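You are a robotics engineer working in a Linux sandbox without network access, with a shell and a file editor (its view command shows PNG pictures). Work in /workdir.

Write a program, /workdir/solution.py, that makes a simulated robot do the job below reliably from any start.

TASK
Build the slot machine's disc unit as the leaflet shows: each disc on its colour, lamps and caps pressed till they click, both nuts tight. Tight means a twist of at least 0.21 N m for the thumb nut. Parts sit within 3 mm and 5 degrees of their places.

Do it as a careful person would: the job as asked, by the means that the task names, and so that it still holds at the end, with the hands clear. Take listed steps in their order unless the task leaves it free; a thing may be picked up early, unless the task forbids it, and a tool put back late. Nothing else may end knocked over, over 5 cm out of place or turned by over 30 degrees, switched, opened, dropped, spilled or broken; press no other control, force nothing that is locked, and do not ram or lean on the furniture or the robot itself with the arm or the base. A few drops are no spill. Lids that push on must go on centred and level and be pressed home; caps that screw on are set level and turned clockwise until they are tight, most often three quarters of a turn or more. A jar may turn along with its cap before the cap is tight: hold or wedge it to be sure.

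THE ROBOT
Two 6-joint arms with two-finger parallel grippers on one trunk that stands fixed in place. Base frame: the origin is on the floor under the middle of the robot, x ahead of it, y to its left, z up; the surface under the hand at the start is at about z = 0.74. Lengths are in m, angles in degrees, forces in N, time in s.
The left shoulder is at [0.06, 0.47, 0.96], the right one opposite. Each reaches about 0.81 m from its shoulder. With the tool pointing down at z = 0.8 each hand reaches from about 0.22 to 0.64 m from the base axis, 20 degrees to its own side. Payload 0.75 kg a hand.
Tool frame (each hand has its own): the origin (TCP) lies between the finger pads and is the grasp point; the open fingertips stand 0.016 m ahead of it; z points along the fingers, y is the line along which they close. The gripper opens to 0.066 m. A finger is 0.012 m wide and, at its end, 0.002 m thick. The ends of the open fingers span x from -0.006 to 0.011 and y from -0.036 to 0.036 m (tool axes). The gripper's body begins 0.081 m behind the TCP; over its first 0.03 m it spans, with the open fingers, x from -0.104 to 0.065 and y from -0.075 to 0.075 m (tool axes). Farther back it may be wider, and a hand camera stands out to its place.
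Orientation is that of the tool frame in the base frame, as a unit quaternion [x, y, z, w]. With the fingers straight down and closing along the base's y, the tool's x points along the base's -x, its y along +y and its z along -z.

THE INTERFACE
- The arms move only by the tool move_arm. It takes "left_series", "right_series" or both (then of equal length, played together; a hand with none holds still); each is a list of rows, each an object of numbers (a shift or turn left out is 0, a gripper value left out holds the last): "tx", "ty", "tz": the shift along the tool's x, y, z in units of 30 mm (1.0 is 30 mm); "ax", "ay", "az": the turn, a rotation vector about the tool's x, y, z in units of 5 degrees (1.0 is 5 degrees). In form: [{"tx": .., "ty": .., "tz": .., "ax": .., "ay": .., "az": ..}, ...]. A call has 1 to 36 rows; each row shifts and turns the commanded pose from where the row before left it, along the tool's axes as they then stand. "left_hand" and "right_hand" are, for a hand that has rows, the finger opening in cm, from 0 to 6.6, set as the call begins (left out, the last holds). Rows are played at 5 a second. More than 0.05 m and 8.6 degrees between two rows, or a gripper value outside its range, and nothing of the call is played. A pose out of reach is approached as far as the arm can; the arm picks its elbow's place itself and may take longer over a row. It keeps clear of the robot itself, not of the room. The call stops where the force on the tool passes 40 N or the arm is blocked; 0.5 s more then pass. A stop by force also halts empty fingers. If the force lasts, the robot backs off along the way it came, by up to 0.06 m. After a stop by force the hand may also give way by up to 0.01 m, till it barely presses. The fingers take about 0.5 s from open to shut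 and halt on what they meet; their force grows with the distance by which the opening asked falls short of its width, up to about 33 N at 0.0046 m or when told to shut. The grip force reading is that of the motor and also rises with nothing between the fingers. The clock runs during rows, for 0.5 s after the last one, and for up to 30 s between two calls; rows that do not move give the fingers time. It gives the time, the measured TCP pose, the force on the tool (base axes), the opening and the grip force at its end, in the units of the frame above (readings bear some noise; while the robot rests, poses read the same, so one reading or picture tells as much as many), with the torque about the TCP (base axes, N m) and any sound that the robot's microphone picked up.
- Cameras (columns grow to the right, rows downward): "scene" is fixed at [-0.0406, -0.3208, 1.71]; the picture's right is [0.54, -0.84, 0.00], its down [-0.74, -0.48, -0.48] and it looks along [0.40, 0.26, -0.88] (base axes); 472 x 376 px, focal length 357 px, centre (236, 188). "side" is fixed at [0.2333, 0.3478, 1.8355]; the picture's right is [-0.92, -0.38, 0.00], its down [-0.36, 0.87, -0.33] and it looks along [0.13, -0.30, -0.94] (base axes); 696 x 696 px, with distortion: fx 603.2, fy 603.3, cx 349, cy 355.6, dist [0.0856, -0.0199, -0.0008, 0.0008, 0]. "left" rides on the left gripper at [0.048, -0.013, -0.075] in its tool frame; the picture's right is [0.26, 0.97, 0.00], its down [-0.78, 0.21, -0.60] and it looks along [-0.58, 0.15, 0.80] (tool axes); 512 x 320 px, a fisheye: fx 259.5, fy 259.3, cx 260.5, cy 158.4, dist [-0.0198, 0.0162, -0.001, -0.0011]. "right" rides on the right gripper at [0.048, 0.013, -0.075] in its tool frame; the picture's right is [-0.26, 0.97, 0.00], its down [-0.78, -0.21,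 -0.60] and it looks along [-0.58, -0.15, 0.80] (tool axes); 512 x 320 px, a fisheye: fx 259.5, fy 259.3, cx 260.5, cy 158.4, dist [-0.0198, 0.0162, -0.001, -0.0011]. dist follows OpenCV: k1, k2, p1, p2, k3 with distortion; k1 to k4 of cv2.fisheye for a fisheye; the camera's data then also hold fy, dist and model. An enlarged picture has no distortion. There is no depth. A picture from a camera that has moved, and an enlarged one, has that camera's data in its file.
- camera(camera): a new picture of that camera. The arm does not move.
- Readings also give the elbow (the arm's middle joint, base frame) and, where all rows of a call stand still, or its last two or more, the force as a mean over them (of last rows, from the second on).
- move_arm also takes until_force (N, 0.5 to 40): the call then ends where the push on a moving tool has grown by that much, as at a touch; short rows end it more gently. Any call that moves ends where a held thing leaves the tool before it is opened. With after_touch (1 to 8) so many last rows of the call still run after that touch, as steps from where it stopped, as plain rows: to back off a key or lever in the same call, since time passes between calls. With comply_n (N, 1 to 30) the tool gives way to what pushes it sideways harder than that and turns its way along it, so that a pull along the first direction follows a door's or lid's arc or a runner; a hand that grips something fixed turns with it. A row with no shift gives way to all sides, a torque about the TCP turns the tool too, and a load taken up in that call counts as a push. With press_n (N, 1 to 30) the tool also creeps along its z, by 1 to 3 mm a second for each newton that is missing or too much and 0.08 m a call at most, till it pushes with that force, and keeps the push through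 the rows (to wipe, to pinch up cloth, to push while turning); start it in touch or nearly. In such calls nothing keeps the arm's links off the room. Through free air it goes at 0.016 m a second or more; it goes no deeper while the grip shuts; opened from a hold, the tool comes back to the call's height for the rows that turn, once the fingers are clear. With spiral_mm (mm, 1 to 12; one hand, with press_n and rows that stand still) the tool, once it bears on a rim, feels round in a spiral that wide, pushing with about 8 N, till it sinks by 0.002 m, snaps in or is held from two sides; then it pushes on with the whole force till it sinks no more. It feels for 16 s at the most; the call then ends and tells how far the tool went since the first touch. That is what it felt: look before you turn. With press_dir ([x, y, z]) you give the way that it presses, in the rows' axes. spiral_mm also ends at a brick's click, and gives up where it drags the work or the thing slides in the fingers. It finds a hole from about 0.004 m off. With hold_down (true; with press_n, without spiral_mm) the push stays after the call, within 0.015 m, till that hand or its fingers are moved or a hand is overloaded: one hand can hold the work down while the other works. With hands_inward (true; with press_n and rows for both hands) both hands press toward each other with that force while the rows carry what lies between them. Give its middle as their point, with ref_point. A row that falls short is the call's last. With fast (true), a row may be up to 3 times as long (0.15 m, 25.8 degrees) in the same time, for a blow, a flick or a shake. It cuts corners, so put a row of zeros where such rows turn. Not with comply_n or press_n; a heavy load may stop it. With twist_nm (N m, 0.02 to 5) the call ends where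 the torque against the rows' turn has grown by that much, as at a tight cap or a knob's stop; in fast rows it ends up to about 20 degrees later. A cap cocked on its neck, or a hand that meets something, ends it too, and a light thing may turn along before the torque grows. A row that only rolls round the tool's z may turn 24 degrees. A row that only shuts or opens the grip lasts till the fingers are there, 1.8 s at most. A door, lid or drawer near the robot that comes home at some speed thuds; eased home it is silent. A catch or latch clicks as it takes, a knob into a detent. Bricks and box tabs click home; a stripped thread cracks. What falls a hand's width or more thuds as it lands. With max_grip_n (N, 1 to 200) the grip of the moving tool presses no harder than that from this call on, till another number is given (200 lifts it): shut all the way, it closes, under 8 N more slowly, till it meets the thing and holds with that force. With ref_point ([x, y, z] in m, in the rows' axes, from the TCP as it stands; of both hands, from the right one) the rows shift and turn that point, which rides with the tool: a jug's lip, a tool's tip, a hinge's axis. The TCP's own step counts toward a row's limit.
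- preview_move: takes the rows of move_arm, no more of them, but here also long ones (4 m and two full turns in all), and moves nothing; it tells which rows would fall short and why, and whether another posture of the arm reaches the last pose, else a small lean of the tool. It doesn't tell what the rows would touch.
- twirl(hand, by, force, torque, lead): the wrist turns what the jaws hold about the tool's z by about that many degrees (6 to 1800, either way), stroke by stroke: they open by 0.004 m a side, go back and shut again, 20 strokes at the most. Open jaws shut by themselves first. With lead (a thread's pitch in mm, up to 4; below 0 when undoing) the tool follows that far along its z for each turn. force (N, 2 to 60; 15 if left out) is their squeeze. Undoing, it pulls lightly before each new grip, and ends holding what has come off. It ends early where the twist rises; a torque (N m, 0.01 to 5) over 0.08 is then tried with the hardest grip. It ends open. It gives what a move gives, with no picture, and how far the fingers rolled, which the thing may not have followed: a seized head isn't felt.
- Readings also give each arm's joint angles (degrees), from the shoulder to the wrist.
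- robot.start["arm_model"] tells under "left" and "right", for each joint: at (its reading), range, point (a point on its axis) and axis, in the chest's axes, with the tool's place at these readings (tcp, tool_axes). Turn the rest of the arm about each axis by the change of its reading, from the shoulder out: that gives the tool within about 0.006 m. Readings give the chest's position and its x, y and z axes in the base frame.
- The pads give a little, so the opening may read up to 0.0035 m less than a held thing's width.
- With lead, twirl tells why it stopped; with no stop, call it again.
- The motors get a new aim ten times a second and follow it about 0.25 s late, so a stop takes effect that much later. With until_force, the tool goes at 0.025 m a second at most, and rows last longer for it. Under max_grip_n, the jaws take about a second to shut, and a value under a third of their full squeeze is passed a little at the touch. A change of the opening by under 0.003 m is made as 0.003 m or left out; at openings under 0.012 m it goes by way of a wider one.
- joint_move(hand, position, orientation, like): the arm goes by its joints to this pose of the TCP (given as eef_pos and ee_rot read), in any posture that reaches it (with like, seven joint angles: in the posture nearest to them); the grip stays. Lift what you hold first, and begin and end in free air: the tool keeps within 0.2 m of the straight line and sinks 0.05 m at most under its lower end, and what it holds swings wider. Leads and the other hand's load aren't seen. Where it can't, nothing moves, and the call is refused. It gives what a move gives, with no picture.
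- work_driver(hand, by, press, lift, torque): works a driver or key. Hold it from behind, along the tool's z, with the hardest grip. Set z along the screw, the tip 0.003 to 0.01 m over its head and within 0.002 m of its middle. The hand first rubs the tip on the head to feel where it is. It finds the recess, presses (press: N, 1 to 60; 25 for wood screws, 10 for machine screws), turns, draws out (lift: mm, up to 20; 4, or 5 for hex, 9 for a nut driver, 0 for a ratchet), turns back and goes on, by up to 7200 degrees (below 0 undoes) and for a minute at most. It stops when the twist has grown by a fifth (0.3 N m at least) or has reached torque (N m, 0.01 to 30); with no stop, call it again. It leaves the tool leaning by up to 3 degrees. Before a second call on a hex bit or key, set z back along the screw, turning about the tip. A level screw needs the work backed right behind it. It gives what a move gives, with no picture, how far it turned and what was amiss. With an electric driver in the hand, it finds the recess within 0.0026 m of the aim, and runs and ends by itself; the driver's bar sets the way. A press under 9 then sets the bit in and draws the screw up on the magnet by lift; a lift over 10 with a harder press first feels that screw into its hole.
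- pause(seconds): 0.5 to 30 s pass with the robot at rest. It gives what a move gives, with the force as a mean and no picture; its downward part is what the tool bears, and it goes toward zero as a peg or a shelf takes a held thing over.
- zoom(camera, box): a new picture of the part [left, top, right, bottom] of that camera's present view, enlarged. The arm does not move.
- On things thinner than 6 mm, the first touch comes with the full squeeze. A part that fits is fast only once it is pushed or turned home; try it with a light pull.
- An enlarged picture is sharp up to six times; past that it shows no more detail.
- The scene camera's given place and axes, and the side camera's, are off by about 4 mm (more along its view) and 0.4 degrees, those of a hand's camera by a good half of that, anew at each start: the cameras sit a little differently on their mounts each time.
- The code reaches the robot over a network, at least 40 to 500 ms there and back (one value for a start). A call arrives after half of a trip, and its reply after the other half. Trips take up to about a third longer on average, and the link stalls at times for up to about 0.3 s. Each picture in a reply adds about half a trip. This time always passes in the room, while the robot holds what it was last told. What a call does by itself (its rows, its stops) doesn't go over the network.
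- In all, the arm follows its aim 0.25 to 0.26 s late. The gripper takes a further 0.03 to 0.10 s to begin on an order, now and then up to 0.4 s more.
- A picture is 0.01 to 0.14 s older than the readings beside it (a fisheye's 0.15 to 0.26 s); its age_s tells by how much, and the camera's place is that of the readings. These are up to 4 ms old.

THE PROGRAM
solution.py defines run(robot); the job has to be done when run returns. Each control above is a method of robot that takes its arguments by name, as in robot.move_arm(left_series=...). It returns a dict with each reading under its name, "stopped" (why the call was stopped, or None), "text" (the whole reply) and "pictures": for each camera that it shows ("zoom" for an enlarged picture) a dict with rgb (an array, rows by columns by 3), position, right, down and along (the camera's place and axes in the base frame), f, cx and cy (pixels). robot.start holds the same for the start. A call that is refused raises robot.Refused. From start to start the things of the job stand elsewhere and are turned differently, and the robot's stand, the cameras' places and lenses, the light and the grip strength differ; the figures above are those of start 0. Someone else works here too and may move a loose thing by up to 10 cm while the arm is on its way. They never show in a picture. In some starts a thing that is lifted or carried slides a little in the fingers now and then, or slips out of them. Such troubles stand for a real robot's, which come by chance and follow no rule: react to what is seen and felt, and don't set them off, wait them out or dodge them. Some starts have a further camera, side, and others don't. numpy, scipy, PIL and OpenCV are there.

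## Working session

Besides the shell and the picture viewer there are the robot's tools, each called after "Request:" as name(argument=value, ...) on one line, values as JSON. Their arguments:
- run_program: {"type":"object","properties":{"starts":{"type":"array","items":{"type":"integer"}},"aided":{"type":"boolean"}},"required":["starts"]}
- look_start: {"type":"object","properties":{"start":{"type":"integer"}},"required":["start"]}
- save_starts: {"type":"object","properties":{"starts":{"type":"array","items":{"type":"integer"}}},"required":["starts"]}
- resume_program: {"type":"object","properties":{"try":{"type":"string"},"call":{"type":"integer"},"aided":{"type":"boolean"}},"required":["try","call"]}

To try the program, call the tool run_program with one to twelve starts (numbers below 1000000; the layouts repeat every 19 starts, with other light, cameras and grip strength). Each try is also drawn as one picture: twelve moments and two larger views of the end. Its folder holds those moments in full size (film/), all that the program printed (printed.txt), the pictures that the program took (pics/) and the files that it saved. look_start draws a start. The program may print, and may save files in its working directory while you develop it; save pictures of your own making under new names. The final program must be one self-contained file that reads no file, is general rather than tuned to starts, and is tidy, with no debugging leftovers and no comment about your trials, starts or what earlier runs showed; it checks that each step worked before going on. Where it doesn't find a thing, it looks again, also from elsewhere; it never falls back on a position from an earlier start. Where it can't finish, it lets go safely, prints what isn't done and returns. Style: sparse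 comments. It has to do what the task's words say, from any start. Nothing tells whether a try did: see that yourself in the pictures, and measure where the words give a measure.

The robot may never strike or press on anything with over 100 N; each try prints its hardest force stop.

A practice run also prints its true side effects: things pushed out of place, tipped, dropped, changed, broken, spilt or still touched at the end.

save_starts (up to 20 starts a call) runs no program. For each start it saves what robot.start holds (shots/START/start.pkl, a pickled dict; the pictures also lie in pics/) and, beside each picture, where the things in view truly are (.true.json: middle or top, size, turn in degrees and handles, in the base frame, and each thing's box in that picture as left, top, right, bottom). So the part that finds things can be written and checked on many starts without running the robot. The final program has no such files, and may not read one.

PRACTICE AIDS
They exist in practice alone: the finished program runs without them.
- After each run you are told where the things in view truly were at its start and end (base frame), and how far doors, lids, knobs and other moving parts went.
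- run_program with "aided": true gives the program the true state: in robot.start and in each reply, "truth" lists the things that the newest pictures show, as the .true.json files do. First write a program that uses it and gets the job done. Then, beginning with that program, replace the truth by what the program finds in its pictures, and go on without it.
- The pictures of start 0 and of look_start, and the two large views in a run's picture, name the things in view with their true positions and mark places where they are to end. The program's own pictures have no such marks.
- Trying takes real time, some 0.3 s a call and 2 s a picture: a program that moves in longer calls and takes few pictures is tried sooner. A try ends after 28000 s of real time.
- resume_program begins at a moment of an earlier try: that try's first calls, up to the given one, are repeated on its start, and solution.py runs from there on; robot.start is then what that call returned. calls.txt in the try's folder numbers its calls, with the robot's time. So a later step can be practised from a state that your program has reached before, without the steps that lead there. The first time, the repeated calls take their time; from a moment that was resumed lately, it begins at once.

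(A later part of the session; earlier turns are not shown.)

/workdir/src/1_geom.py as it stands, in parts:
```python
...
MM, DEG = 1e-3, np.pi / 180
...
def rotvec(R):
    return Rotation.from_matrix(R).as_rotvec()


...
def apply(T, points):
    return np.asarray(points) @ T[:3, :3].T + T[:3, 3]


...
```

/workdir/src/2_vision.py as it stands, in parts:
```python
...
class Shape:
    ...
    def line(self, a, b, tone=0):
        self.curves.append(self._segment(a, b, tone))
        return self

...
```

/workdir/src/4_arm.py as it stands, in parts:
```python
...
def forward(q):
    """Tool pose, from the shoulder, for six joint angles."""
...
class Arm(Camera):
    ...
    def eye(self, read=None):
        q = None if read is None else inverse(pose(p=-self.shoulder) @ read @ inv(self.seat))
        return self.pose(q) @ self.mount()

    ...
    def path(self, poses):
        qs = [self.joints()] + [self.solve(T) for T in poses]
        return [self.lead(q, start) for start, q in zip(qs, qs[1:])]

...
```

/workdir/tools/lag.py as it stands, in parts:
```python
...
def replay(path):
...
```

Request:
run_program(starts=[1,2,3])

```text
start 1: the program ran to its end; ended at 117 s after 117 calls; force stops 0; side effects: none; picture: runs/007_start1/film.png
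truly, at the start (base frame, m): disc chassis middle [0.459, 0.101, 0.781], turned -85.0 degrees; fruit disc middle [0.387, 0.534, 0.755], turned -45.0 degrees; fruit disc middle [0.451, 0.385, 0.755], turned -171.0 degrees; fruit disc middle [0.669, 0.403, 0.755], turned 39.0 degrees; window bar middle [0.295, 0.173, 0.757], turned -77.0 degrees; spacer middle [0.515, -0.178, 0.758], turned -95.0 degrees; spacer middle [0.506, -0.281, 0.758], turned -95.0 degrees; lamp middle [0.614, -0.186, 0.753], turned -95.0 degrees; hub cap middle [0.564, -0.182, 0.752], turned -95.0 degrees; lamp middle [0.61, -0.237, 0.753], turned -95.0 degrees; hub cap middle [0.56, -0.233, 0.752], turned -95.0 degrees; lamp middle [0.606, -0.289, 0.753], turned -95.0 degrees; hub cap middle [0.556, -0.285, 0.752], turned -95.0 degrees; thumb nut middle [0.465, -0.174, 0.751], turned -95.0 degrees; thumb nut middle [0.457, -0.277, 0.751], turned -95.0 degrees; wooden rest middle [0.295, 0.173, 0.747], turned -77.0 degrees
truly, at the end (base frame, m): disc chassis middle [0.459, 0.101, 0.781], turned -85.0 degrees; fruit disc middle [0.387, 0.534, 0.755], turned -45.0 degrees; fruit disc middle [0.451, 0.385, 0.755], turned -171.0 degrees; fruit disc middle [0.669, 0.403, 0.755], turned 39.0 degrees; window bar middle [0.295, 0.173, 0.757], turned -77.0 degrees; spacer middle [0.515, -0.178, 0.758], turned -95.0 degrees; spacer middle [0.506, -0.281, 0.758], turned -95.0 degrees; lamp middle [0.614, -0.186, 0.753], turned -95.0 degrees; hub cap middle [0.564, -0.182, 0.752], turned -95.0 degrees; lamp middle [0.61, -0.237, 0.753], turned -95.0 degrees; hub cap middle [0.56, -0.233, 0.752], turned -95.0 degrees; lamp middle [0.606, -0.289, 0.753], turned -95.0 degrees; hub cap middle [0.556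, -0.285, 0.752], turned -95.0 degrees; thumb nut middle [0.465, -0.174, 0.751], turned -95.0 degrees; thumb nut middle [0.457, -0.277, 0.751], turned -95.0 degrees; parts tray middle [0.535, -0.232, 0.746], turned -95.0 degrees
#3 t6 ramp

start 2: the program ran to its end; ended at 129 s after 39 calls; force stops 0; side effects: none; picture: runs/007_start2/film.png
truly, at the start (base frame, m): disc chassis middle [0.461, 0.061, 0.781], turned -97.0 degrees; fruit disc middle [0.323, 0.527, 0.755], turned 84.0 degrees; fruit disc middle [0.286, 0.358, 0.755], turned -8.0 degrees; fruit disc middle [0.533, 0.414, 0.755], turned 68.0 degrees; window bar middle [0.257, 0.019, 0.757], turned -75.0 degrees; spacer middle [0.476, -0.301, 0.758], turned -53.0 degrees; spacer middle [0.538, -0.384, 0.758], turned -53.0 degrees; lamp middle [0.556, -0.241, 0.753], turned -53.0 degrees; hub cap middle [0.516, -0.271, 0.752], turned -53.0 degrees; lamp middle [0.587, -0.283, 0.753], turned -53.0 degrees; hub cap middle [0.547, -0.313, 0.752], turned -53.0 degrees; lamp middle [0.618, -0.324, 0.753], turned -53.0 degrees; hub cap middle [0.578, -0.354, 0.752], turned -53.0 degrees; thumb nut middle [0.436, -0.331, 0.751], turned -53.0 degrees; thumb nut middle [0.498, -0.414, 0.751], turned -53.0 degrees; wooden rest middle [0.257, 0.019, 0.747], turned -75.0 degrees
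truly, at the end (base frame, m): disc chassis middle [0.461, 0.061, 0.781], turned -97.0 degrees; fruit disc middle [0.323, 0.527, 0.755], turned 84.0 degrees; fruit disc middle [0.286, 0.358, 0.755], turned -8.0 degrees; fruit disc middle [0.533, 0.414, 0.755], turned 68.0 degrees; window bar middle [0.257, 0.019, 0.757], turned -75.0 degrees; spacer middle [0.476, -0.301, 0.758], turned -53.0 degrees; spacer middle [0.538, -0.384, 0.758], turned -53.0 degrees; lamp middle [0.556, -0.241, 0.753], turned -53.0 degrees; hub cap middle [0.516, -0.271, 0.752], turned -53.0 degrees; lamp middle [0.587, -0.283, 0.753], turned -53.0 degrees; hub cap middle [0.547, -0.313, 0.752], turned -53.0 degrees; lamp middle [0.618, -0.324, 0.753], turned -53.0 degrees; hub cap middle [0.578, -0.354, 0.752], turned -53.0 degrees; thumb nut middle [0.436, -0.331, 0.751], turned -53.0 degrees; thumb nut middle [0.498, -0.414, 0.751], turned -53.0 degrees; parts tray middle [0.527, -0.328, 0.746], turned -53.0 degrees
#3 t5 repeat

start 3: the program ran to its end; ended at 165 s after 43 calls; force stops 0; side effects: none; picture: runs/007_start3/film.png
truly, at the start (base frame, m): disc chassis middle [0.478, 0.107, 0.781], turned -110.0 degrees; fruit disc middle [0.564, 0.575, 0.755], turned -168.0 degrees; fruit disc middle [0.465, 0.413, 0.755], turned -60.0 degrees; fruit disc middle [0.708, 0.343, 0.755], turned -34.0 degrees; window bar middle [0.303, 0.116, 0.757], turned -101.0 degrees; spacer middle [0.312, -0.181, 0.758], turned -93.0 degrees; spacer middle [0.307, -0.285, 0.758], turned -93.0 degrees; lamp middle [0.412, -0.186, 0.753], turned -93.0 degrees; hub cap middle [0.362, -0.183, 0.752], turned -93.0 degrees; lamp middle [0.409, -0.238, 0.753], turned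 -93.0 degrees; hub cap middle [0.36, -0.235, 0.752], turned -93.0 degrees; lamp middle [0.407, -0.29, 0.753], turned -93.0 degrees; hub cap middle [0.357, -0.287, 0.752], turned -93.0 degrees; thumb nut middle [0.262, -0.179, 0.751], turned -93.0 degrees; thumb nut middle [0.257, -0.283, 0.751], turned -93.0 degrees; wooden rest middle [0.303, 0.116, 0.747], turned -101.0 degrees
truly, at the end (base frame, m): disc chassis middle [0.478, 0.107, 0.781], turned -110.0 degrees; fruit disc middle [0.564, 0.575, 0.755], turned -168.0 degrees; fruit disc middle [0.465, 0.413, 0.755], turned -60.0 degrees; fruit disc middle [0.708, 0.343, 0.755], turned -34.0 degrees; window bar middle [0.303, 0.116, 0.757], turned -101.0 degrees; spacer middle [0.312, -0.181, 0.758], turned -93.0 degrees; spacer middle [0.307, -0.285, 0.758], turned -93.0 degrees; lamp middle [0.412, -0.186, 0.753], turned -93.0 degrees; hub cap middle [0.362, -0.183, 0.752], turned -93.0 degrees; lamp middle [0.409, -0.238, 0.753], turned -93.0 degrees; hub cap middle [0.36, -0.235, 0.752], turned -93.0 degrees; lamp middle [0.407, -0.29, 0.753], turned -93.0 degrees; hub cap middle [0.357, -0.287, 0.752], turned -93.0 degrees; thumb nut middle [0.262, -0.179, 0.751], turned -93.0 degrees; thumb nut middle [0.257, -0.283, 0.751], turned -93.0 degrees; lint roller middle [0.672, -0.741, 0.766], turned -114.0 degrees
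#3 t5 gauss
```

```bash
cd /workdir && cat > /tmp/a.py <<'E'
import sys; sys.path.insert(0,'tools')
from lag import *
o=replay('runs/007_start1/calls.pkl'); p=None
for s in o:
    if s.h!='right': continue
    if p and (s.n<32 or 42<s.n<72): print(s.n,'dc',(s.c-p.c)/DEG,'dq',(s.q-p.q)/DEG,'lag',(s.c-s.q)/DEG,'e',(forward(s.q)-forward(s.c))[:3,3]/MM)
    p=s
E
python3 /tmp/a.py
```

```text
3 dc [ 0.00  1.95  7.92  0.05 -9.87 -0.15] dq [ -0.07   1.40   7.89  -0.01 -10.57   0.03] lag [-0.20 -0.22 -0.61  0.06 -0.05  0.13] e [-3.15  2.10 -6.01]
4 dc [ 0.00  0.13 -0.25 -0.00  0.12  0.00] dq [ 0.00  0.10 -0.20 -0.01  0.22  0.01] lag [-0.20 -0.19 -0.66  0.07 -0.15  0.13] e [-3.65  2.10 -6.01]
5 dc [ 0.00  0.13 -0.25 -0.00  0.12  0.00] dq [ 0.01  0.42 -0.15 -0.01  0.08 -0.10] lag [-0.21 -0.48 -0.76  0.07 -0.11  0.23] e [-4.45  2.20 -9.61]
6 dc [ 0.00  0.13 -0.25 -0.00  0.12  0.00] dq [-0.01  0.03  0.14 -0.02 -0.06  0.11] lag [-0.20 -0.37 -1.15  0.09  0.06  0.13] e [ -5.45   2.10 -10.71]
7 dc [ 0.00  0.13 -0.25 -0.00  0.12  0.00] dq [ 0.03  0.15 -0.01 -0.02  0.08  0.04] lag [-0.23 -0.39 -1.40  0.11  0.10  0.09] e [ -6.45   2.40 -12.31]
8 dc [ 0.00  0.14 -0.25 -0.00  0.12  0.00] dq [-0.01  0.32 -0.50 -0.00  0.30 -0.01] lag [-0.21 -0.57 -1.15  0.12 -0.08  0.11] e [ -6.25   2.20 -12.91]
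9 dc [ 0.00  0.14 -0.26 -0.00  0.12  0.00] dq [ 0.00  0.07 -0.34 -0.00  0.26  0.01] lag [-0.21 -0.51 -1.07  0.12 -0.22  0.11] e [ -6.25   2.20 -11.91]
10 dc [ 0.00  0.14 -0.26 -0.00  0.12  0.00] dq [ 0.00  0.18 -0.36 -0.00  0.18  0.01] lag [-0.21 -0.56 -0.97  0.12 -0.28  0.10] e [ -6.05   2.20 -11.81]
11 dc [ 0.00  0.14 -0.26 -0.00  0.12  0.00] dq [ 0.00  0.00  0.00  0.00  0.00  0.00] lag [-0.21 -0.42 -1.22  0.11 -0.16  0.11] e [ -6.55   2.20 -11.81]
12 dc [ 0.00  0.14 -0.26 -0.00  0.12  0.00] dq [ 0.00  0.09 -0.06  0.01 -0.15 -0.00] lag [-0.21 -0.37 -1.43  0.11  0.11  0.12] e [ -6.45   2.20 -12.31]
13 dc [ 0.00  0.14 -0.26 -0.00  0.12  0.00] dq [-0.01  0.35 -0.76 -0.01  0.52 -0.01] lag [-0.19 -0.58 -0.93  0.11 -0.29  0.13] e [ -5.95   2.00 -11.91]
14 dc [ 0.00  0.14 -0.26 -0.00  0.12  0.00] dq [ 0.00  0.14 -0.16 -0.00  0.03  0.00] lag [-0.19 -0.58 -1.03  0.11 -0.19  0.13] e [ -6.05   2.00 -12.41]
15 dc [ 0.00  0.14 -0.26 -0.00  0.12  0.00] dq [-0.00  0.32 -0.65 -0.00  0.33  0.00] lag [-0.19 -0.76 -0.65  0.11 -0.39  0.13] e [ -5.35   1.90 -12.21]
16 dc [ 0.00  0.14 -0.27 -0.00  0.13  0.00] dq [ 0.01  0.12 -0.09 -0.00 -0.03  0.01] lag [-0.19 -0.74 -0.83  0.11 -0.24  0.13] e [ -5.55   2.00 -12.91]
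17 dc [ 0.00  0.14 -0.27 -0.00  0.13  0.00] dq [-0.02  0.21 -0.45  0.00  0.23 -0.01] lag [-0.18 -0.81 -0.65  0.11 -0.35  0.15] e [ -5.25   1.80 -12.71]
18 dc [ 0.00  0.14 -0.27 -0.00  0.13  0.00] dq [ 0.00  0.17 -0.41 -0.00  0.24  0.01] lag [-0.18 -0.84 -0.51  0.11 -0.46  0.14] e [ -5.05   1.80 -12.31]
19 dc [ 0.00  0.14 -0.27 -0.00  0.13  0.00] dq [ 0.00  0.03 -0.05 -0.00  0.03  0.00] lag [-0.17 -0.73 -0.73  0.11 -0.35  0.15] e [ -5.45   1.80 -12.31]
20 dc [ 0.00  0.14 -0.27 -0.00  0.13  0.00] dq [-0.00  0.31 -0.61 -0.00  0.30 -0.00] lag [-0.17 -0.89 -0.39  0.10 -0.52  0.15] e [ -4.85   1.70 -12.21]
21 dc [ 0.00  0.15 -0.28 -0.00  0.13  0.00] dq [-0.01  0.13 -0.30  0.00  0.16 -0.01] lag [-0.16 -0.88 -0.37  0.10 -0.55  0.16] e [ -4.85   1.60 -12.01]
23 dc [-0.00 -0.15  0.28  0.00 -0.13 -0.00] dq [ 0.00  0.00  0.00  0.00  0.00  0.00] lag [-0.16 -1.03 -0.10  0.10 -0.68  0.16] e [ -4.35   1.60 -12.01]
24 dc [-0.00 -0.14  0.27  0.00 -0.13 -0.00] dq [-0.00 -0.05  0.09  0.01 -0.27 -0.01] lag [-0.16 -1.12  0.08  0.09 -0.54  0.16] e [ -3.25   1.60 -11.81]
25 dc [-0.00 -0.14  0.27  0.00 -0.13 -0.00] dq [-0.00  0.03 -0.06  0.01  0.03 -0.12] lag [-0.16 -1.29  0.41  0.08 -0.70  0.28] e [ -2.65   1.60 -11.81]
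26 dc [-0.00 -0.14  0.27  0.00 -0.13 -0.00] dq [ 0.00  0.02  0.04  0.00 -0.06 -0.00] lag [-0.16 -1.46  0.64  0.08 -0.77  0.28] e [ -2.15   1.60 -12.21]
27 dc [-0.00 -0.14  0.27  0.00 -0.13 -0.00] dq [ 0.00 -0.17  0.54 -0.01 -0.37  0.11] lag [-0.17 -1.43  0.37  0.09 -0.52  0.16] e [ -2.45   1.60 -13.31]
28 dc [-0.00 -0.14  0.27  0.00 -0.13 -0.00] dq [ 0.00  0.00  0.00  0.00  0.00  0.00] lag [-0.17 -1.57  0.64  0.09 -0.65  0.15] e [ -1.95   1.60 -13.31]
29 dc [-0.00 -0.14  0.26  0.00 -0.12 -0.00] dq [ 0.01  0.02  0.47 -0.01 -0.15 -0.10] lag [-0.19 -1.73  0.43  0.10 -0.62  0.25] e [ -3.05   1.80 -16.21]
30 dc [-0.00 -0.14  0.26  0.00 -0.12 -0.00] dq [-0.00 -0.06  0.20  0.00 -0.13 -0.00] lag [-0.19 -1.81  0.50  0.10 -0.61  0.25] e [ -2.85   1.80 -16.61]
31 dc [-0.00 -0.14  0.26  0.00 -0.12 -0.00] dq [-0.00  0.02  0.33 -0.01 -0.12 -0.00] lag [-0.19 -1.96  0.43  0.12 -0.62  0.24] e [ -3.45   1.80 -18.61]
43 dc [ 0.05 -0.01  0.01 -0.01 -0.01  0.06] dq [ 0.00  0.03 -0.05 -0.00  0.02  0.00] lag [-0.13 -2.38  0.05  0.15 -0.40  0.18] e [ -5.25   1.20 -24.91]
44 dc [ 0.05 -0.01  0.01 -0.01 -0.01  0.06] dq [ 0.00  0.00  0.00  0.00  0.00  0.00] lag [-0.08 -2.39  0.06  0.13 -0.40  0.23] e [ -5.25   0.70 -24.91]
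45 dc [ 0.05 -0.01  0.01 -0.01 -0.01  0.06] dq [-0.05 -0.20  0.30  0.13 -0.21  0.02] lag [ 0.02 -2.20 -0.22 -0.01 -0.20  0.27] e [ -5.55   0.10 -24.41]
46 dc [ 0.05 -0.01  0.01 -0.01 -0.01  0.06] dq [-0.01  0.03 -0.13 -0.01  0.10  0.12] lag [ 0.08 -2.23 -0.08 -0.01 -0.31  0.21] e [ -5.35  -0.50 -24.01]
47 dc [ 0.05 -0.01  0.01 -0.01 -0.01  0.06] dq [-0.01  0.05 -0.10  0.00  0.05 -0.01] lag [ 0.14 -2.29  0.03 -0.03 -0.37  0.28] e [ -5.15  -1.10 -24.01]
48 dc [ 0.05 -0.01  0.01 -0.01 -0.01  0.06] dq [ 0.01 -0.00  0.00 -0.00 -0.00  0.01] lag [ 0.18 -2.29  0.04 -0.04 -0.37  0.32] e [ -5.15  -1.50 -24.01]
49 dc [ 0.05 -0.01  0.01 -0.01 -0.01  0.06] dq [-0.01  0.00 -0.00 -0.01 -0.00  0.11] lag [ 0.24 -2.30  0.06 -0.04 -0.38  0.26] e [ -5.15  -2.10 -24.01]
50 dc [ 0.05 -0.01  0.01 -0.01 -0.01  0.06] dq [ 0.00  0.00  0.00  0.00  0.00  0.00] lag [ 0.29 -2.31  0.07 -0.06 -0.38  0.32] e [ -5.15  -2.60 -24.01]
51 dc [ 0.05 -0.01  0.01 -0.01 -0.01  0.06] dq [ 0.00  0.00  0.00  0.00  0.00  0.00] lag [ 0.34 -2.31  0.08 -0.07 -0.39  0.38] e [ -5.15  -3.10 -24.01]
52 dc [ 0.05 -0.01  0.01 -0.01 -0.01  0.06] dq [-0.01 -0.05  0.18 -0.01 -0.13  0.11] lag [ 0.40 -2.27 -0.09 -0.08 -0.27  0.32] e [ -5.45  -3.70 -24.41]
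53 dc [ 0.05 -0.01  0.01 -0.01 -0.01  0.06] dq [ 0.12 -0.02  0.03 -0.03 -0.02  0.13] lag [ 0.33 -2.26 -0.11 -0.06 -0.26  0.25] e [ -5.45  -3.00 -24.41]
54 dc [ 0.05 -0.01  0.01 -0.01 -0.01  0.06] dq [ 0.09  0.06 -0.13 -0.02  0.07  0.10] lag [ 0.29 -2.32  0.04 -0.06 -0.34  0.20] e [ -5.15  -2.60 -24.31]
55 dc [ 0.05 -0.01  0.01 -0.01 -0.01  0.06] dq [ 0.00  0.00  0.00  0.00  0.00  0.00] lag [ 0.34 -2.33  0.05 -0.07 -0.34  0.26] e [ -5.15  -3.10 -24.31]
56 dc [ 0.05 -0.01  0.01 -0.01 -0.01  0.06] dq [ 0.07  0.02 -0.03 -0.02  0.00  0.08] lag [ 0.32 -2.36  0.09 -0.07 -0.35  0.24] e [ -5.05  -2.90 -24.41]
57 dc [ 0.05 -0.01  0.01 -0.01 -0.01  0.06] dq [ 0.01 -0.05  0.18 -0.00 -0.13  0.01] lag [ 0.36 -2.31 -0.09 -0.08 -0.23  0.29] e [ -5.35  -3.30 -24.81]
58 dc [ 0.05 -0.01  0.01 -0.01 -0.01  0.06] dq [ 0.00  0.01  0.01  0.00 -0.01 -0.00] lag [ 0.41 -2.32 -0.08 -0.10 -0.22  0.34] e [ -5.35  -3.80 -24.91]
59 dc [ 0.05 -0.01  0.01 -0.01 -0.00  0.06] dq [ 0.17  0.00 -0.10 -0.16  0.09  0.22] lag [ 0.30 -2.33  0.03  0.05 -0.32  0.18] e [ -5.15  -3.10 -24.41]
61 dc [-0.05  0.01 -0.01  0.01  0.00 -0.06] dq [ 0.00  0.00  0.00  0.00  0.00  0.00] lag [ 0.25 -2.32  0.02  0.07 -0.31  0.12] e [ -5.15  -2.60 -24.41]
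62 dc [-0.05  0.01 -0.01  0.01  0.01 -0.06] dq [ 0.00  0.00  0.00  0.00  0.00  0.00] lag [ 0.20 -2.32  0.01  0.08 -0.31  0.06] e [ -5.15  -2.10 -24.41]
63 dc [-0.05  0.01 -0.01  0.01  0.01 -0.06] dq [ 0.00  0.00  0.00  0.00  0.00  0.00] lag [ 0.14 -2.31 -0.00  0.10 -0.30  0.01] e [ -5.15  -1.60 -24.41]
64 dc [-0.05  0.01 -0.01  0.01  0.01 -0.06] dq [ 0.00  0.00  0.00  0.00  0.00  0.00] lag [ 0.09 -2.31 -0.01  0.11 -0.30 -0.05] e [ -5.15  -1.10 -24.41]
65 dc [-0.05  0.01 -0.01  0.01  0.01 -0.06] dq [ 0.00  0.00  0.00  0.00  0.00  0.00] lag [ 0.04 -2.30 -0.02  0.13 -0.29 -0.11] e [ -5.15  -0.60 -24.41]
66 dc [-0.05  0.01 -0.01  0.01  0.01 -0.06] dq [ 0.00  0.00  0.00  0.00  0.00  0.00] lag [-0.01 -2.30 -0.03  0.14 -0.29 -0.16] e [ -5.15  -0.10 -24.41]
67 dc [-0.05  0.01 -0.01  0.01  0.01 -0.06] dq [ 0.00  0.00  0.00  0.00  0.00  0.00] lag [-0.06 -2.29 -0.04  0.15 -0.28 -0.22] e [ -5.15   0.40 -24.41]
68 dc [-0.05  0.01 -0.01  0.01  0.01 -0.06] dq [ 0.00  0.00  0.00  0.00  0.00  0.00] lag [-0.11 -2.28 -0.05  0.17 -0.27 -0.27] e [ -5.15   0.90 -24.41]
69 dc [-0.05  0.01 -0.01  0.01  0.01 -0.06] dq [ 0.00  0.00  0.00  0.00  0.00  0.00] lag [-0.17 -2.28 -0.07  0.18 -0.27 -0.33] e [ -5.15   1.40 -24.41]
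70 dc [-0.05  0.01 -0.01  0.01  0.01 -0.06] dq [ 0.00  0.00  0.00  0.00  0.00  0.00] lag [-0.22 -2.27 -0.08  0.20 -0.26 -0.39] e [ -5.15   1.90 -24.41]
71 dc [-0.05  0.01 -0.01  0.01  0.01 -0.06] dq [-0.00  0.03 -0.05  0.01  0.02 -0.12] lag [-0.27 -2.29 -0.04  0.20 -0.28 -0.32] e [ -5.05   2.40 -24.41]
```

```bash
cd /workdir && cat > /tmp/b.py <<'E'
import sys; sys.path.insert(0,'tools')
from lag import *
for f in (2,3):
  o=replay('runs/007_start%d/calls.pkl'%f)
  for h in ('left','right'):
    ss=[s for s in o if s.h==h and s.n>3]
    g=12 if f==2 else 10
    for i in range(0,len(ss),g):
        l=np.array([(s.c-s.q)/DEG for s in ss[i:i+g]]); e=np.array([(apply(forward(s.q),(0,0,.02))-apply(forward(s.c),(0,0,.02)))/MM for s in ss[i:i+g]])
        print(f,h,'lag',l.mean(0),l.std(0),'e',e.mean(0),e.std(0))
o=replay('runs/007_start2/calls.pkl')
for s in o:
    if s.h=='right' and s.n>3: print(s.n,len(s.traj),'lag',(s.c-s.q)/DEG,'e',(forward(s.q)-forward(s.c))[:3,3]/MM)
E
python3 /tmp/b.py
```

```text
2 left lag [ 0.11 -0.53  0.10 -0.21 -0.26  0.48] [ 0.07  0.07  0.15  0.00  0.08  0.09] e [-1.37 -0.23 -3.31] [ 0.58  0.50  0.27]
2 left lag [ 0.15 -0.70 -0.16 -0.21  0.15  0.45] [ 0.07  0.09  0.13  0.00  0.19  0.07] e [-1.77 -0.50 -5.62] [ 0.30  0.51  1.05]
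2 left lag [ 0.14 -0.69 -0.14 -0.23  0.13  0.36] [ 0.09  0.14  0.14  0.05  0.23  0.18] e [-1.76 -0.38 -5.51] [ 0.44  0.61  1.44]
2 right lag [ 0.17 -0.81 -0.15  0.18 -0.03 -0.19] [ 0.05  0.25  0.29  0.01  0.20  0.06] e [-2.54 -2.23 -9.47] [ 0.43  0.46  1.59]
2 right lag [ 0.18 -1.16  0.75  0.17 -0.55 -0.09] [ 0.05  0.12  0.26  0.02  0.22  0.07] e [-0.87 -2.46 -8.27] [ 0.63  0.44  1.70]
2 right lag [ 0.17 -1.02 -0.58  0.17  0.13 -0.05] [ 0.07  0.27  0.95  0.04  0.62  0.10] e [ -4.47  -2.19 -14.15] [ 1.83  0.71  2.88]
3 left lag [-0.03 -0.87 -0.48 -0.04 -0.09 -0.02] [ 0.12  0.17  0.18  0.13  0.17  0.11] e [-5.24 -0.08 -8.20] [ 1.09  0.90  1.39]
3 left lag [-0.00 -0.83 -0.67  0.03  0.04 -0.13] [ 0.08  0.15  0.19  0.15  0.10  0.17] e [-5.87 -0.52 -8.75] [ 0.89  0.59  0.49]
3 left lag [-0.07 -0.62 -0.94  0.02  0.18 -0.14] [ 0.07  0.12  0.15  0.08  0.16  0.14] e [-6.75 -0.12 -8.47] [ 0.68  0.48  0.76]
3 left lag [-0.07 -0.62 -1.12 -0.07  0.31 -0.11] [ 0.15  0.25  0.16  0.09  0.15  0.15] e [-7.49  0.13 -9.25] [ 0.60  1.03  1.48]
3 right lag [-0.00 -1.39 -0.45  0.05 -0.30  0.01] [ 0.12  0.45  0.25  0.05  0.32  0.16] e [ -6.17   0.20 -17.56] [ 1.12  1.35  4.00]
3 right lag [ 0.08 -1.50 -0.32 -0.06 -0.36  0.17] [ 0.07  0.14  0.43  0.09  0.23  0.09] e [ -5.91  -0.33 -18.04] [ 1.58  0.76  2.52]
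3 right lag [ 0.15 -1.65 -0.03 -0.01 -0.44  0.21] [ 0.06  0.30  0.28  0.13  0.20  0.09] e [ -5.17  -1.23 -17.97] [ 1.08  0.83  2.77]
3 right lag [ 0.21 -1.60 -0.25  0.05 -0.41  0.29] [ 0.15  0.38  0.25  0.12  0.18  0.11] e [ -6.12  -2.07 -18.66] [ 1.08  1.36  4.14]
4 6 lag [ 0.21 -0.47 -0.53  0.18  0.24 -0.30] e [-2.45 -2.60 -7.91]
5 3 lag [ 0.21 -0.51 -0.49  0.18  0.23 -0.30] e [-2.35 -2.60 -8.01]
6 6 lag [ 0.21 -0.56 -0.42  0.17 -0.01 -0.19] e [-2.95 -2.60 -8.41]
7 6 lag [ 0.21 -0.58 -0.34  0.17  0.03 -0.18] e [-2.45 -2.60 -8.01]
8 6 lag [ 0.19 -0.75 -0.17  0.17  0.05 -0.21] e [-1.95 -2.40 -8.91]
9 6 lag [ 0.08 -0.89 -0.35  0.20  0.14 -0.21] e [ -2.64  -1.33 -11.31]
10 3 lag [ 0.08 -0.89 -0.35  0.20  0.14 -0.21] e [ -2.64  -1.33 -11.31]
11 6 lag [ 0.19 -0.89  0.16  0.17 -0.26 -0.09] e [-1.72 -2.44 -8.61]
12 6 lag [ 0.16 -1.42  0.34  0.21 -0.38 -0.13] e [ -2.22  -2.18 -13.11]
13 6 lag [ 0.11 -1.00  0.16  0.19 -0.15 -0.18] e [-1.50 -1.67 -9.61]
14 6 lag [ 0.17 -0.88  0.11  0.17 -0.22 -0.12] e [-1.80 -2.18 -8.71]
15 3 lag [ 0.17 -0.88  0.10  0.17 -0.21 -0.12] e [-1.80 -2.18 -8.81]
16 15 lag [ 0.20 -1.03  0.52  0.15 -0.25 -0.07] e [-0.35 -2.60 -7.91]
17 3 lag [ 0.20 -1.03  0.52  0.15 -0.25 -0.07] e [-0.35 -2.60 -7.91]
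18 15 lag [ 0.19 -1.07  0.53  0.16 -0.34 -0.09] e [-0.65 -2.50 -8.31]
19 15 lag [ 0.19 -1.09  0.67  0.17 -0.57 -0.09] e [-0.85 -2.50 -7.91]
20 15 lag [ 0.18 -1.06  0.43  0.17 -0.35 -0.10] e [-1.15 -2.40 -8.91]
21 15 lag [ 0.10 -1.30  0.68  0.20 -0.48 -0.20] e [ -0.80  -1.58 -10.01]
22 3 lag [ 0.10 -1.30  0.68  0.20 -0.48 -0.20] e [ -0.80  -1.58 -10.01]
23 15 lag [ 0.20 -1.25  1.03  0.17 -0.77 -0.09] e [-0.19 -2.62 -7.61]
24 15 lag [ 0.14 -1.42  0.77  0.20 -0.69 -0.16] e [ -1.34  -1.99 -10.91]
25 15 lag [ 0.25 -1.17  0.70  0.16 -0.64 -0.03] e [-1.09 -3.04 -8.61]
26 15 lag [ 0.22 -1.12  1.23  0.15 -0.88 -0.07] e [ 0.54 -2.76 -5.11]
27 3 lag [ 0.22 -1.12  1.23  0.13 -0.88  0.06] e [ 0.54 -2.76 -5.11]
28 31 lag [ 0.17 -1.22  0.70  0.19 -0.70 -0.12] e [-1.35 -2.30 -9.21]
29 3 lag [ 0.17 -1.22  0.70  0.19 -0.70 -0.12] e [-1.35 -2.30 -9.21]
30 31 lag [ 0.18 -1.33  0.67  0.19 -0.68 -0.11] e [ -1.65  -2.40 -10.51]
31 31 lag [ 0.17 -1.22 -0.00  0.20 -0.23 -0.12] e [ -2.95  -2.20 -13.01]
32 31 lag [ 0.18 -1.24 -0.12  0.20 -0.10 -0.11] e [ -3.05  -2.30 -13.81]
33 31 lag [ 0.17 -1.17 -0.78  0.09  0.25 -0.07] e [ -4.71  -1.79 -16.61]
34 3 lag [ 0.17 -1.18 -0.79  0.09  0.28 -0.07] e [ -4.71  -1.79 -16.81]
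35 31 lag [ 0.31 -1.02 -0.60  0.15  0.04  0.15] e [ -4.40  -3.46 -14.21]
36 31 lag [ 0.24 -0.84 -1.02  0.16  0.41  0.09] e [ -4.75  -2.82 -14.61]
37 31 lag [-0.01 -0.80 -1.69  0.23  0.92 -0.18] e [ -5.90  -0.29 -17.61]
38 31 lag [ 0.18 -0.52 -1.99  0.18  1.05  0.02] e [ -6.44  -2.06 -16.41]
39 3 lag [ 0.18 -0.52 -1.99  0.18  1.05  0.02] e [ -6.44  -2.06 -16.41]
```

```bash
cd /workdir && cat >> tools/lag.py <<'E'
def tau(s):
    T=forward(s.q); J=np.column_stack([np.r_[(forward(s.q+d*1e-6)-T)[:3,3],rotvec(forward(s.q+d*1e-6)[:3,:3]@T[:3,:3].T)]/1e-6 for d in np.eye(6)])
    return -J.T@np.r_[s.r[s.h+'_force'],s.r[s.h+'_moment']]
E
cat > /tmp/a.py <<'E'
import sys; sys.path.insert(0,'tools')
from lag import *
o=replay('runs/007_start1/calls.pkl')
im=np.full((1200,1300,3),255,np.uint8)
for c,h in enumerate(('left','right')):
    ss=[s for s in o if s.h==h][1:]
    lag=np.array([(s.c-s.q)/DEG for s in ss]); t=np.array([tau(s) for s in ss]); cc=np.array([s.c for s in ss])/DEG; q=np.array([s.q for s in ss])/DEG
    for j in range(6):
        y0=100+200*j; x=c*650+10+np.arange(len(ss))*5.7
        cv2.line(im,(c*650,y0),(c*650+640,y0),(200,200,200))
        for v,col in ((lag[:,j]*40,(0,0,255)),(t[:,j]*(20 if j<3 else 200),(255,0,0)),((cc[:,j]-cc[0,j])*20,(0,0,0)),((q[:,j]-q[0,j])*20,(0,160,0))):
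            cv2.polylines(im,[np.c_[x,y0-v].astype(np.int32)],False,col,1,cv2.LINE_AA)
cv2.imwrite('/tmp/a.png',im)
E
python3 /tmp/a.py; head -c 1500 runs/007_start1/calls.txt
```

```text
1 2.0 s joint_move
2 3.7 s joint_move
3 5.5 s move_arm
4 6.5 s move_arm
5 7.4 s move_arm
6 8.3 s move_arm
7 9.3 s move_arm
8 10.2 s move_arm
9 11.1 s move_arm
10 12.1 s move_arm
11 13.0 s move_arm
12 13.9 s move_arm
13 14.9 s move_arm
14 15.8 s move_arm
15 16.7 s move_arm
16 17.6 s move_arm
17 18.5 s move_arm
18 19.4 s move_arm
19 20.4 s move_arm
20 21.3 s move_arm
21 22.3 s move_arm
22 24.1 s pause
23 25.0 s move_arm
24 25.9 s move_arm
25 26.8 s move_arm
26 27.8 s move_arm
27 28.7 s move_arm
28 29.7 s move_arm
29 30.6 s move_arm
30 31.6 s move_arm
31 32.6 s move_arm
32 33.5 s move_arm
33 34.4 s move_arm
34 35.3 s move_arm
35 36.2 s move_arm
36 37.1 s move_arm
37 38.1 s move_arm
38 39.0 s move_arm
39 39.9 s move_arm
40 40.8 s move_arm
41 42.6 s pause
42 43.6 s move_arm
43 44.5 s move_arm
44 45.4 s move_arm
45 46.4 s move_arm
46 47.3 s move_arm
47 48.2 s move_arm
48 49.1 s move_arm
49 50.0 s move_arm
50 51.0 s move_arm
51 51.9 s move_arm
52 52.9 s move_arm
53 53.8 s move_arm
54 54.7 s move_arm
55 55.6 s move_arm
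56 56.5 s move_arm
57 57.5 s move_arm
58 58.4 s move_arm
59 59.3 s move_arm
60 61.1 s pause
61 62.0 s move_arm
62 63.0 s move_arm
63 63.9 s move_arm
64 64.9 s move_arm
65 65.8 s move_arm
66 66.7 s move_arm
67 67.6 s move_arm
68 68.6 s move_arm
69 69.5 s move_arm
70 70.5 s move_arm
71 71.4 s move_arm
72 72.3 s move_arm
73 73.3 s move_arm
74 74.2 s move_arm
75 75.1 s move_arm
76 76.1 s move_arm
77 77.0 s move_arm
78 77.9 s move_arm
79 79.7 s pause
80 80.6 s move_arm
81 8
```

View /tmp/a.png

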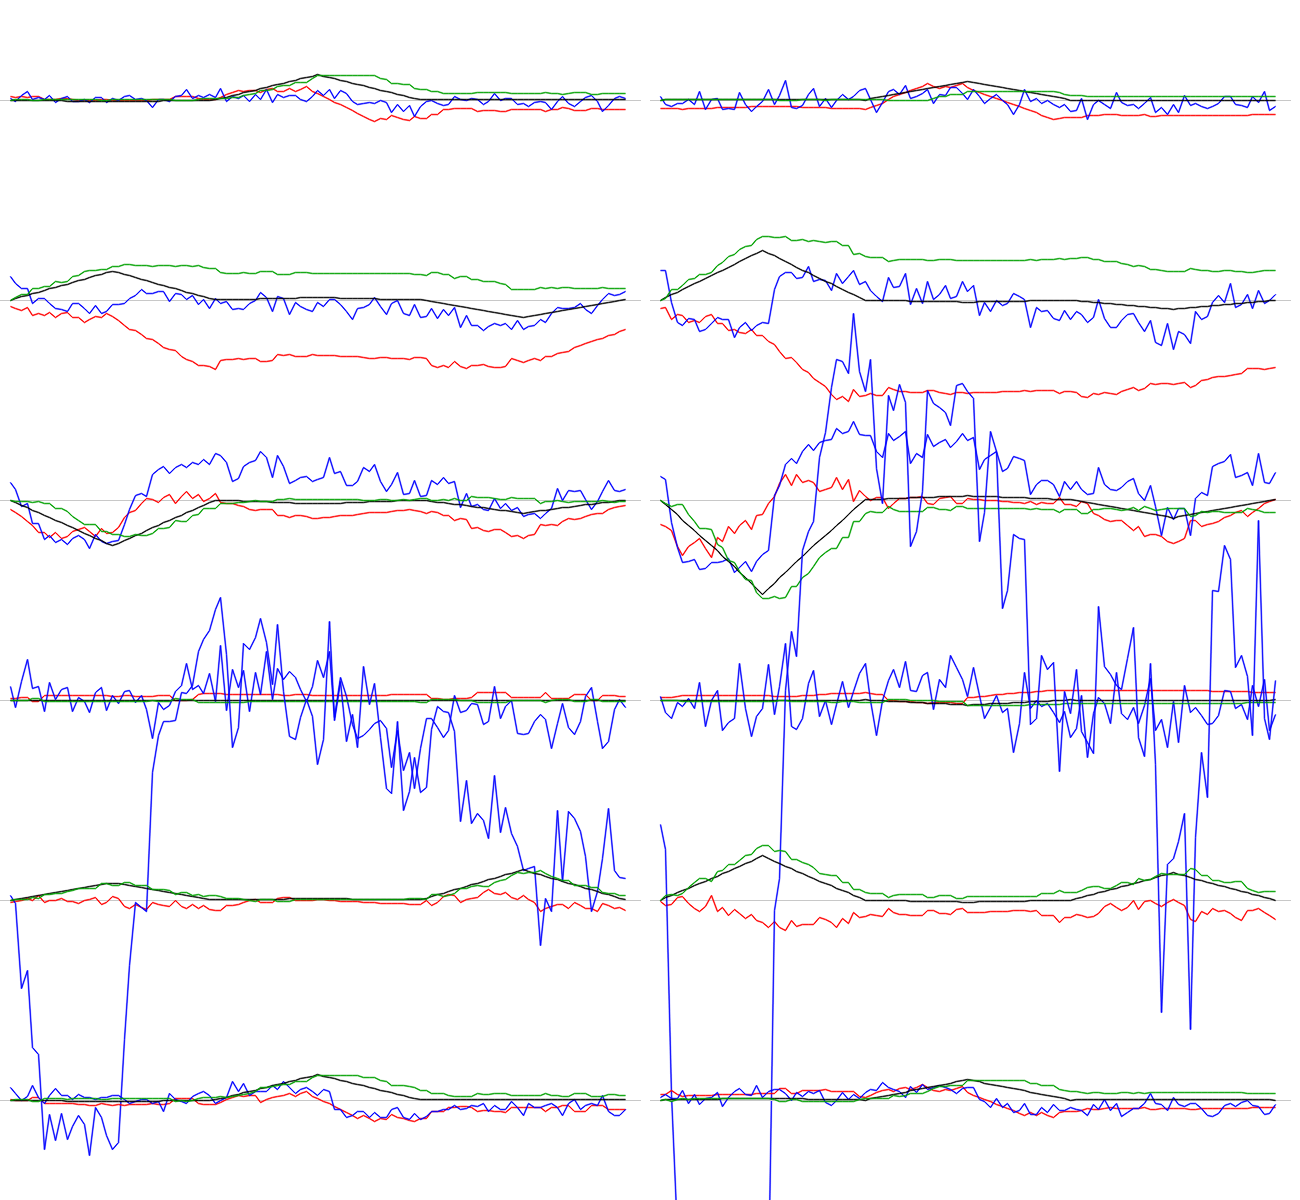

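```bash
cd /workdir && cat > /tmp/a.py <<'E'
import sys; sys.path.insert(0,'tools')
from lag import *
o=replay('runs/007_start1/calls.pkl')
for h in ('left','right'):
    ss=[s for s in o if s.h==h][1:]
    for i in range(0,len(ss)-2,4):
        g=ss[i:i+3]
        print(h[0],g[0].n,'lag',np.mean([(s.c-s.q)/DEG for s in g],0),'F',np.mean([s.r[h+'_force'] for s in g],0),'M',np.mean([s.r[h+'_moment'] for s in g],0),'e',np.mean([(forward(s.q)-forward(s.c))[:3,3]/MM for s in g],0))
E
python3 /tmp/a.py
```

```text
l 3 lag [ 0.08 -0.22 -0.31  0.05 -0.04 -0.00] F [-0.53 -0.30  2.33] M [ 0.02  0.03  0.03] e [-2.38 -0.87 -2.93]
l 7 lag [ 0.06 -0.38 -0.75  0.01  0.02  0.01] F [-4.77 -0.57  0.97] M [ 0.03 -0.04  0.02] e [-5.18 -0.87 -5.97]
l 11 lag [ 0.03 -0.35 -0.89  0.11 -0.01 -0.08] F [-6.03 -0.67  0.07] M [ 0.02 -0.06  0.03] e [-6.11 -1.00 -6.47]
l 15 lag [-0.01 -0.50 -0.73  0.11 -0.03 -0.12] F [-6.07 -0.33  0.23] M [ 0.01 -0.06  0.02] e [-5.41 -0.67 -6.80]
l 19 lag [-0.00 -0.40 -0.78  0.11 -0.04 -0.11] F [-6.10 -0.57  0.10] M [ 0.02 -0.05  0.01] e [-5.58 -0.73 -6.33]
l 24 lag [-0.01 -0.71 -0.34  0.10 -0.17 -0.12] F [-1.77 -0.47  0.50] M [ 0.03 -0.01 -0.01] e [-3.81 -0.50 -6.60]
l 28 lag [ 0.00 -1.01  0.01  0.10 -0.14 -0.10] F [ 2.63  0.53  0.40] M [ 0.02  0.07 -0.01] e [-2.04 -0.47 -7.17]
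l 32 lag [ 0.06 -1.30  0.04  0.03 -0.12 -0.01] F [ 5.03  0.10 -0.63] M [ 0.02  0.07  0.01] e [-2.21 -0.67 -9.07]
l 36 lag [ 0.05 -1.60  0.04  0.10 -0.15 -0.06] F [ 6.33  0.07 -1.37] M [ 0.04  0.07  0.03] e [ -2.88  -0.87 -11.13]
l 40 lag [ 0.08 -1.58  0.01  0.15 -0.22 -0.05] F [ 7.30  0.03 -1.77] M [ 0.02  0.07 -0.00] e [ -3.21  -1.27 -11.07]
l 45 lag [ 0.22 -1.48 -0.18  0.14 -0.06  0.10] F [ 5.93  0.13 -2.23] M [ 0.03  0.07  0.05] e [ -3.58  -2.30 -11.17]
l 49 lag [ 0.24 -1.53 -0.24  0.14 -0.06  0.00] F [ 6.33  0.03 -1.63] M [ 0.02  0.02  0.05] e [ -4.04  -2.47 -11.80]
l 53 lag [ 0.24 -1.39 -0.40  0.13  0.03  0.12] F [ 4.40 -0.23 -1.77] M [ 0.02 -0.00  0.06] e [ -4.48  -2.50 -11.50]
l 57 lag [ 0.24 -1.39 -0.44  0.12 -0.00  0.12] F [ 4.27 -0.17 -2.03] M [ 0.04 -0.00  0.04] e [ -4.84  -2.50 -11.67]
l 62 lag [-0.05 -1.40 -0.41  0.11 -0.02 -0.17] F [ 5.53 -0.30 -1.57] M [ 0.05 -0.02 -0.02] e [ -4.94  -0.43 -11.63]
l 66 lag [-0.34 -1.43 -0.36  0.12 -0.05 -0.41] F [ 4.77  1.03 -2.63] M [ 0.03  0.04 -0.07] e [ -4.91   1.57 -11.60]
l 70 lag [-0.50 -1.45 -0.31  0.12 -0.07 -0.49] F [ 4.00  0.83 -1.77] M [ 0.00  0.01 -0.08] e [ -4.84   2.73 -11.53]
l 74 lag [-0.48 -1.48 -0.26  0.13 -0.10 -0.47] F [ 3.17  1.40 -1.97] M [ 0.02  0.04 -0.08] e [ -4.61   2.60 -11.50]
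l 78 lag [-0.42 -1.51 -0.31  0.10 -0.09 -0.41] F [ 2.80  0.80 -2.60] M [ 0.01 -0.06 -0.08] e [ -4.91   2.23 -11.93]
l 83 lag [-0.23 -1.63 -0.44  0.02  0.11 -0.22] F [ 4.23  0.70 -2.53] M [ 0.03 -0.03 -0.04] e [ -5.08   1.13 -13.33]
l 87 lag [-0.24 -1.66 -0.63  0.09  0.04 -0.21] F [ 1.93  0.20 -3.40] M [ 0.01 -0.05 -0.03] e [ -6.54   0.90 -14.40]
l 91 lag [-0.27 -1.68 -0.76  0.18  0.19 -0.29] F [ 1.50  0.07 -3.77] M [ 0.04 -0.09 -0.05] e [ -6.78   0.80 -15.13]
l 95 lag [-0.24 -1.51 -0.93  0.06  0.06 -0.19] F [ 0.67  0.43 -3.70] M [ 0.04 -0.08 -0.04] e [ -7.91   0.87 -14.63]
l 100 lag [-0.25 -1.47 -0.70  0.10 -0.19 -0.23] F [-0.27  0.33 -2.77] M [ 0.01 -0.01 -0.04] e [ -7.38   0.87 -13.40]
l 104 lag [-0.22 -1.31 -0.54  0.03 -0.14 -0.15] F [ 2.03  0.33 -1.27] M [ 0.04  0.09 -0.05] e [ -5.98   0.97 -11.53]
l 108 lag [-0.25 -1.08 -0.41  0.09 -0.18 -0.23] F [ 1.03 -0.07 -1.27] M [ 0.02  0.05 -0.03] e [-5.01  1.07 -9.40]
l 112 lag [-0.25 -0.90 -0.25  0.11 -0.15 -0.20] F [ 1.63  0.90  0.27] M [ 0.01  0.07 -0.04] e [-3.58  1.13 -7.43]
r 3 lag [-0.20 -0.29 -0.68  0.07 -0.10  0.16] F [-0.80  0.23  1.77] M [ 0.01  0.04  0.02] e [-3.75  2.13 -7.21]
r 7 lag [-0.22 -0.49 -1.21  0.11 -0.07  0.10] F [-12.20   0.77   0.17] M [ 0.00 -0.07  0.02] e [ -6.31   2.27 -12.38]
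r 11 lag [-0.20 -0.46 -1.20  0.11 -0.12  0.12] F [-12.90   0.77   0.03] M [ 0.01 -0.09  0.02] e [ -6.31   2.13 -12.01]
r 15 lag [-0.19 -0.77 -0.71  0.11 -0.33  0.14] F [-12.87   0.83  -0.30] M [-0.02 -0.07  0.03] e [ -5.38   1.90 -12.61]
r 19 lag [-0.17 -0.83 -0.50  0.10 -0.48  0.16] F [-12.43   1.07  -0.20] M [ 0.03 -0.06  0.04] e [ -5.05   1.70 -12.18]
r 24 lag [-0.16 -1.29  0.38  0.08 -0.67  0.24] F [ 1.93 -0.70  1.50] M [ 0.03  0.08  0.05] e [ -2.68   1.60 -11.94]
r 28 lag [-0.18 -1.70  0.52  0.10 -0.63  0.22] F [ 8.47 -0.23  0.80] M [ 0.02  0.08  0.04] e [ -2.61   1.73 -15.38]
r 32 lag [-0.20 -2.19  0.27  0.14 -0.50  0.23] F [12.77 -0.27 -0.80] M [ 0.00  0.09  0.00] e [ -4.21   1.87 -21.91]
r 36 lag [-0.21 -2.40  0.24  0.15 -0.46  0.21] F [14.57 -1.00 -0.67] M [ 0.02  0.08  0.03] e [ -4.58   2.00 -24.08]
r 40 lag [-0.18 -2.38  0.04  0.16 -0.39  0.12] F [13.20 -0.70 -1.53] M [ 0.02  0.06  0.05] e [ -5.25   1.70 -24.91]
r 45 lag [ 0.08 -2.24 -0.09 -0.02 -0.29  0.25] F [13.40 -1.43 -1.03] M [ 0.05  0.08  0.06] e [ -5.35  -0.50 -24.14]
r 49 lag [ 0.29 -2.31  0.07 -0.06 -0.38  0.32] F [10.10 -0.90 -1.73] M [ 0.01  0.03  0.06] e [ -5.15  -2.60 -24.01]
r 53 lag [ 0.32 -2.30 -0.01 -0.06 -0.31  0.24] F [13.20 -0.90 -1.83] M [ 0.03  0.05  0.07] e [ -5.25  -2.90 -24.34]
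r 57 lag [ 0.36 -2.32 -0.05 -0.04 -0.26  0.27] F [13.73 -1.20 -1.63] M [ 0.02  0.06  0.06] e [ -5.28  -3.40 -24.71]
r 62 lag [ 0.14 -2.31 -0.00  0.10 -0.30  0.01] F [10.73 -0.47 -2.93] M [ 0.03 -0.04 -0.01] e [ -5.15  -1.60 -24.41]
r 66 lag [-0.06 -2.29 -0.04  0.15 -0.28 -0.22] F [ 8.63  0.27 -1.70] M [-0.00  0.01 -0.04] e [ -5.15   0.40 -24.41]
r 70 lag [-0.27 -2.27 -0.07  0.20 -0.26 -0.36] F [ 6.40 -0.43 -2.20] M [-0.02 -0.03 -0.06] e [ -5.11   2.40 -24.41]
r 74 lag [-0.46 -2.29 -0.04  0.24 -0.44 -0.37] F [ 5.20  0.23 -2.50] M [-0.03 -0.08 -0.05] e [ -5.48   4.30 -24.44]
r 78 lag [-0.44 -2.33 -0.11  0.24 -0.40 -0.28] F [ 5.27  0.43 -2.33] M [-0.03 -0.04 -0.05] e [ -5.75   4.13 -25.28]
r 83 lag [-0.39 -2.33 -0.39  0.24 -0.30 -0.22] F [ 5.87  0.07 -2.17] M [-0.05 -0.06 -0.03] e [ -6.68   3.63 -26.91]
r 87 lag [-0.39 -2.29 -0.56  0.24 -0.22 -0.22] F [ 5.90 -0.13 -2.97] M [-0.03 -0.07 -0.06] e [ -6.98   3.63 -27.38]
r 91 lag [-0.39 -2.19 -0.81  0.24 -0.10 -0.22] F [ 4.87  0.10 -3.10] M [-0.05 -0.07 -0.02] e [ -7.48   3.67 -27.71]
r 95 lag [-0.38 -2.10 -1.01  0.24 -0.07 -0.21] F [ 0.23  0.80 -3.40] M [-0.04 -0.03 -0.03] e [ -8.01   3.60 -27.91]
r 100 lag [-0.39 -2.12 -0.67  0.25 -0.39 -0.22] F [ 0.57  0.13 -2.67] M [-0.02 -0.02 -0.03] e [ -7.61   3.67 -26.38]
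r 104 lag [-0.39 -1.94 -0.58  0.22 -0.28 -0.21] F [ 7.03  0.33 -1.47] M [-0.03  0.12 -0.08] e [ -6.58   3.67 -23.88]
r 108 lag [-0.39 -1.85 -0.33  0.22 -0.43 -0.22] F [ 7.67 -0.13 -1.10] M [-0.04  0.10 -0.03] e [ -5.85   3.70 -21.64]
r 112 lag [-0.37 -1.72 -0.21  0.19 -0.26 -0.19] F [ 6.50 -0.47 -1.20] M [-0.03  0.02 -0.05] e [ -4.55   3.50 -19.38]
```

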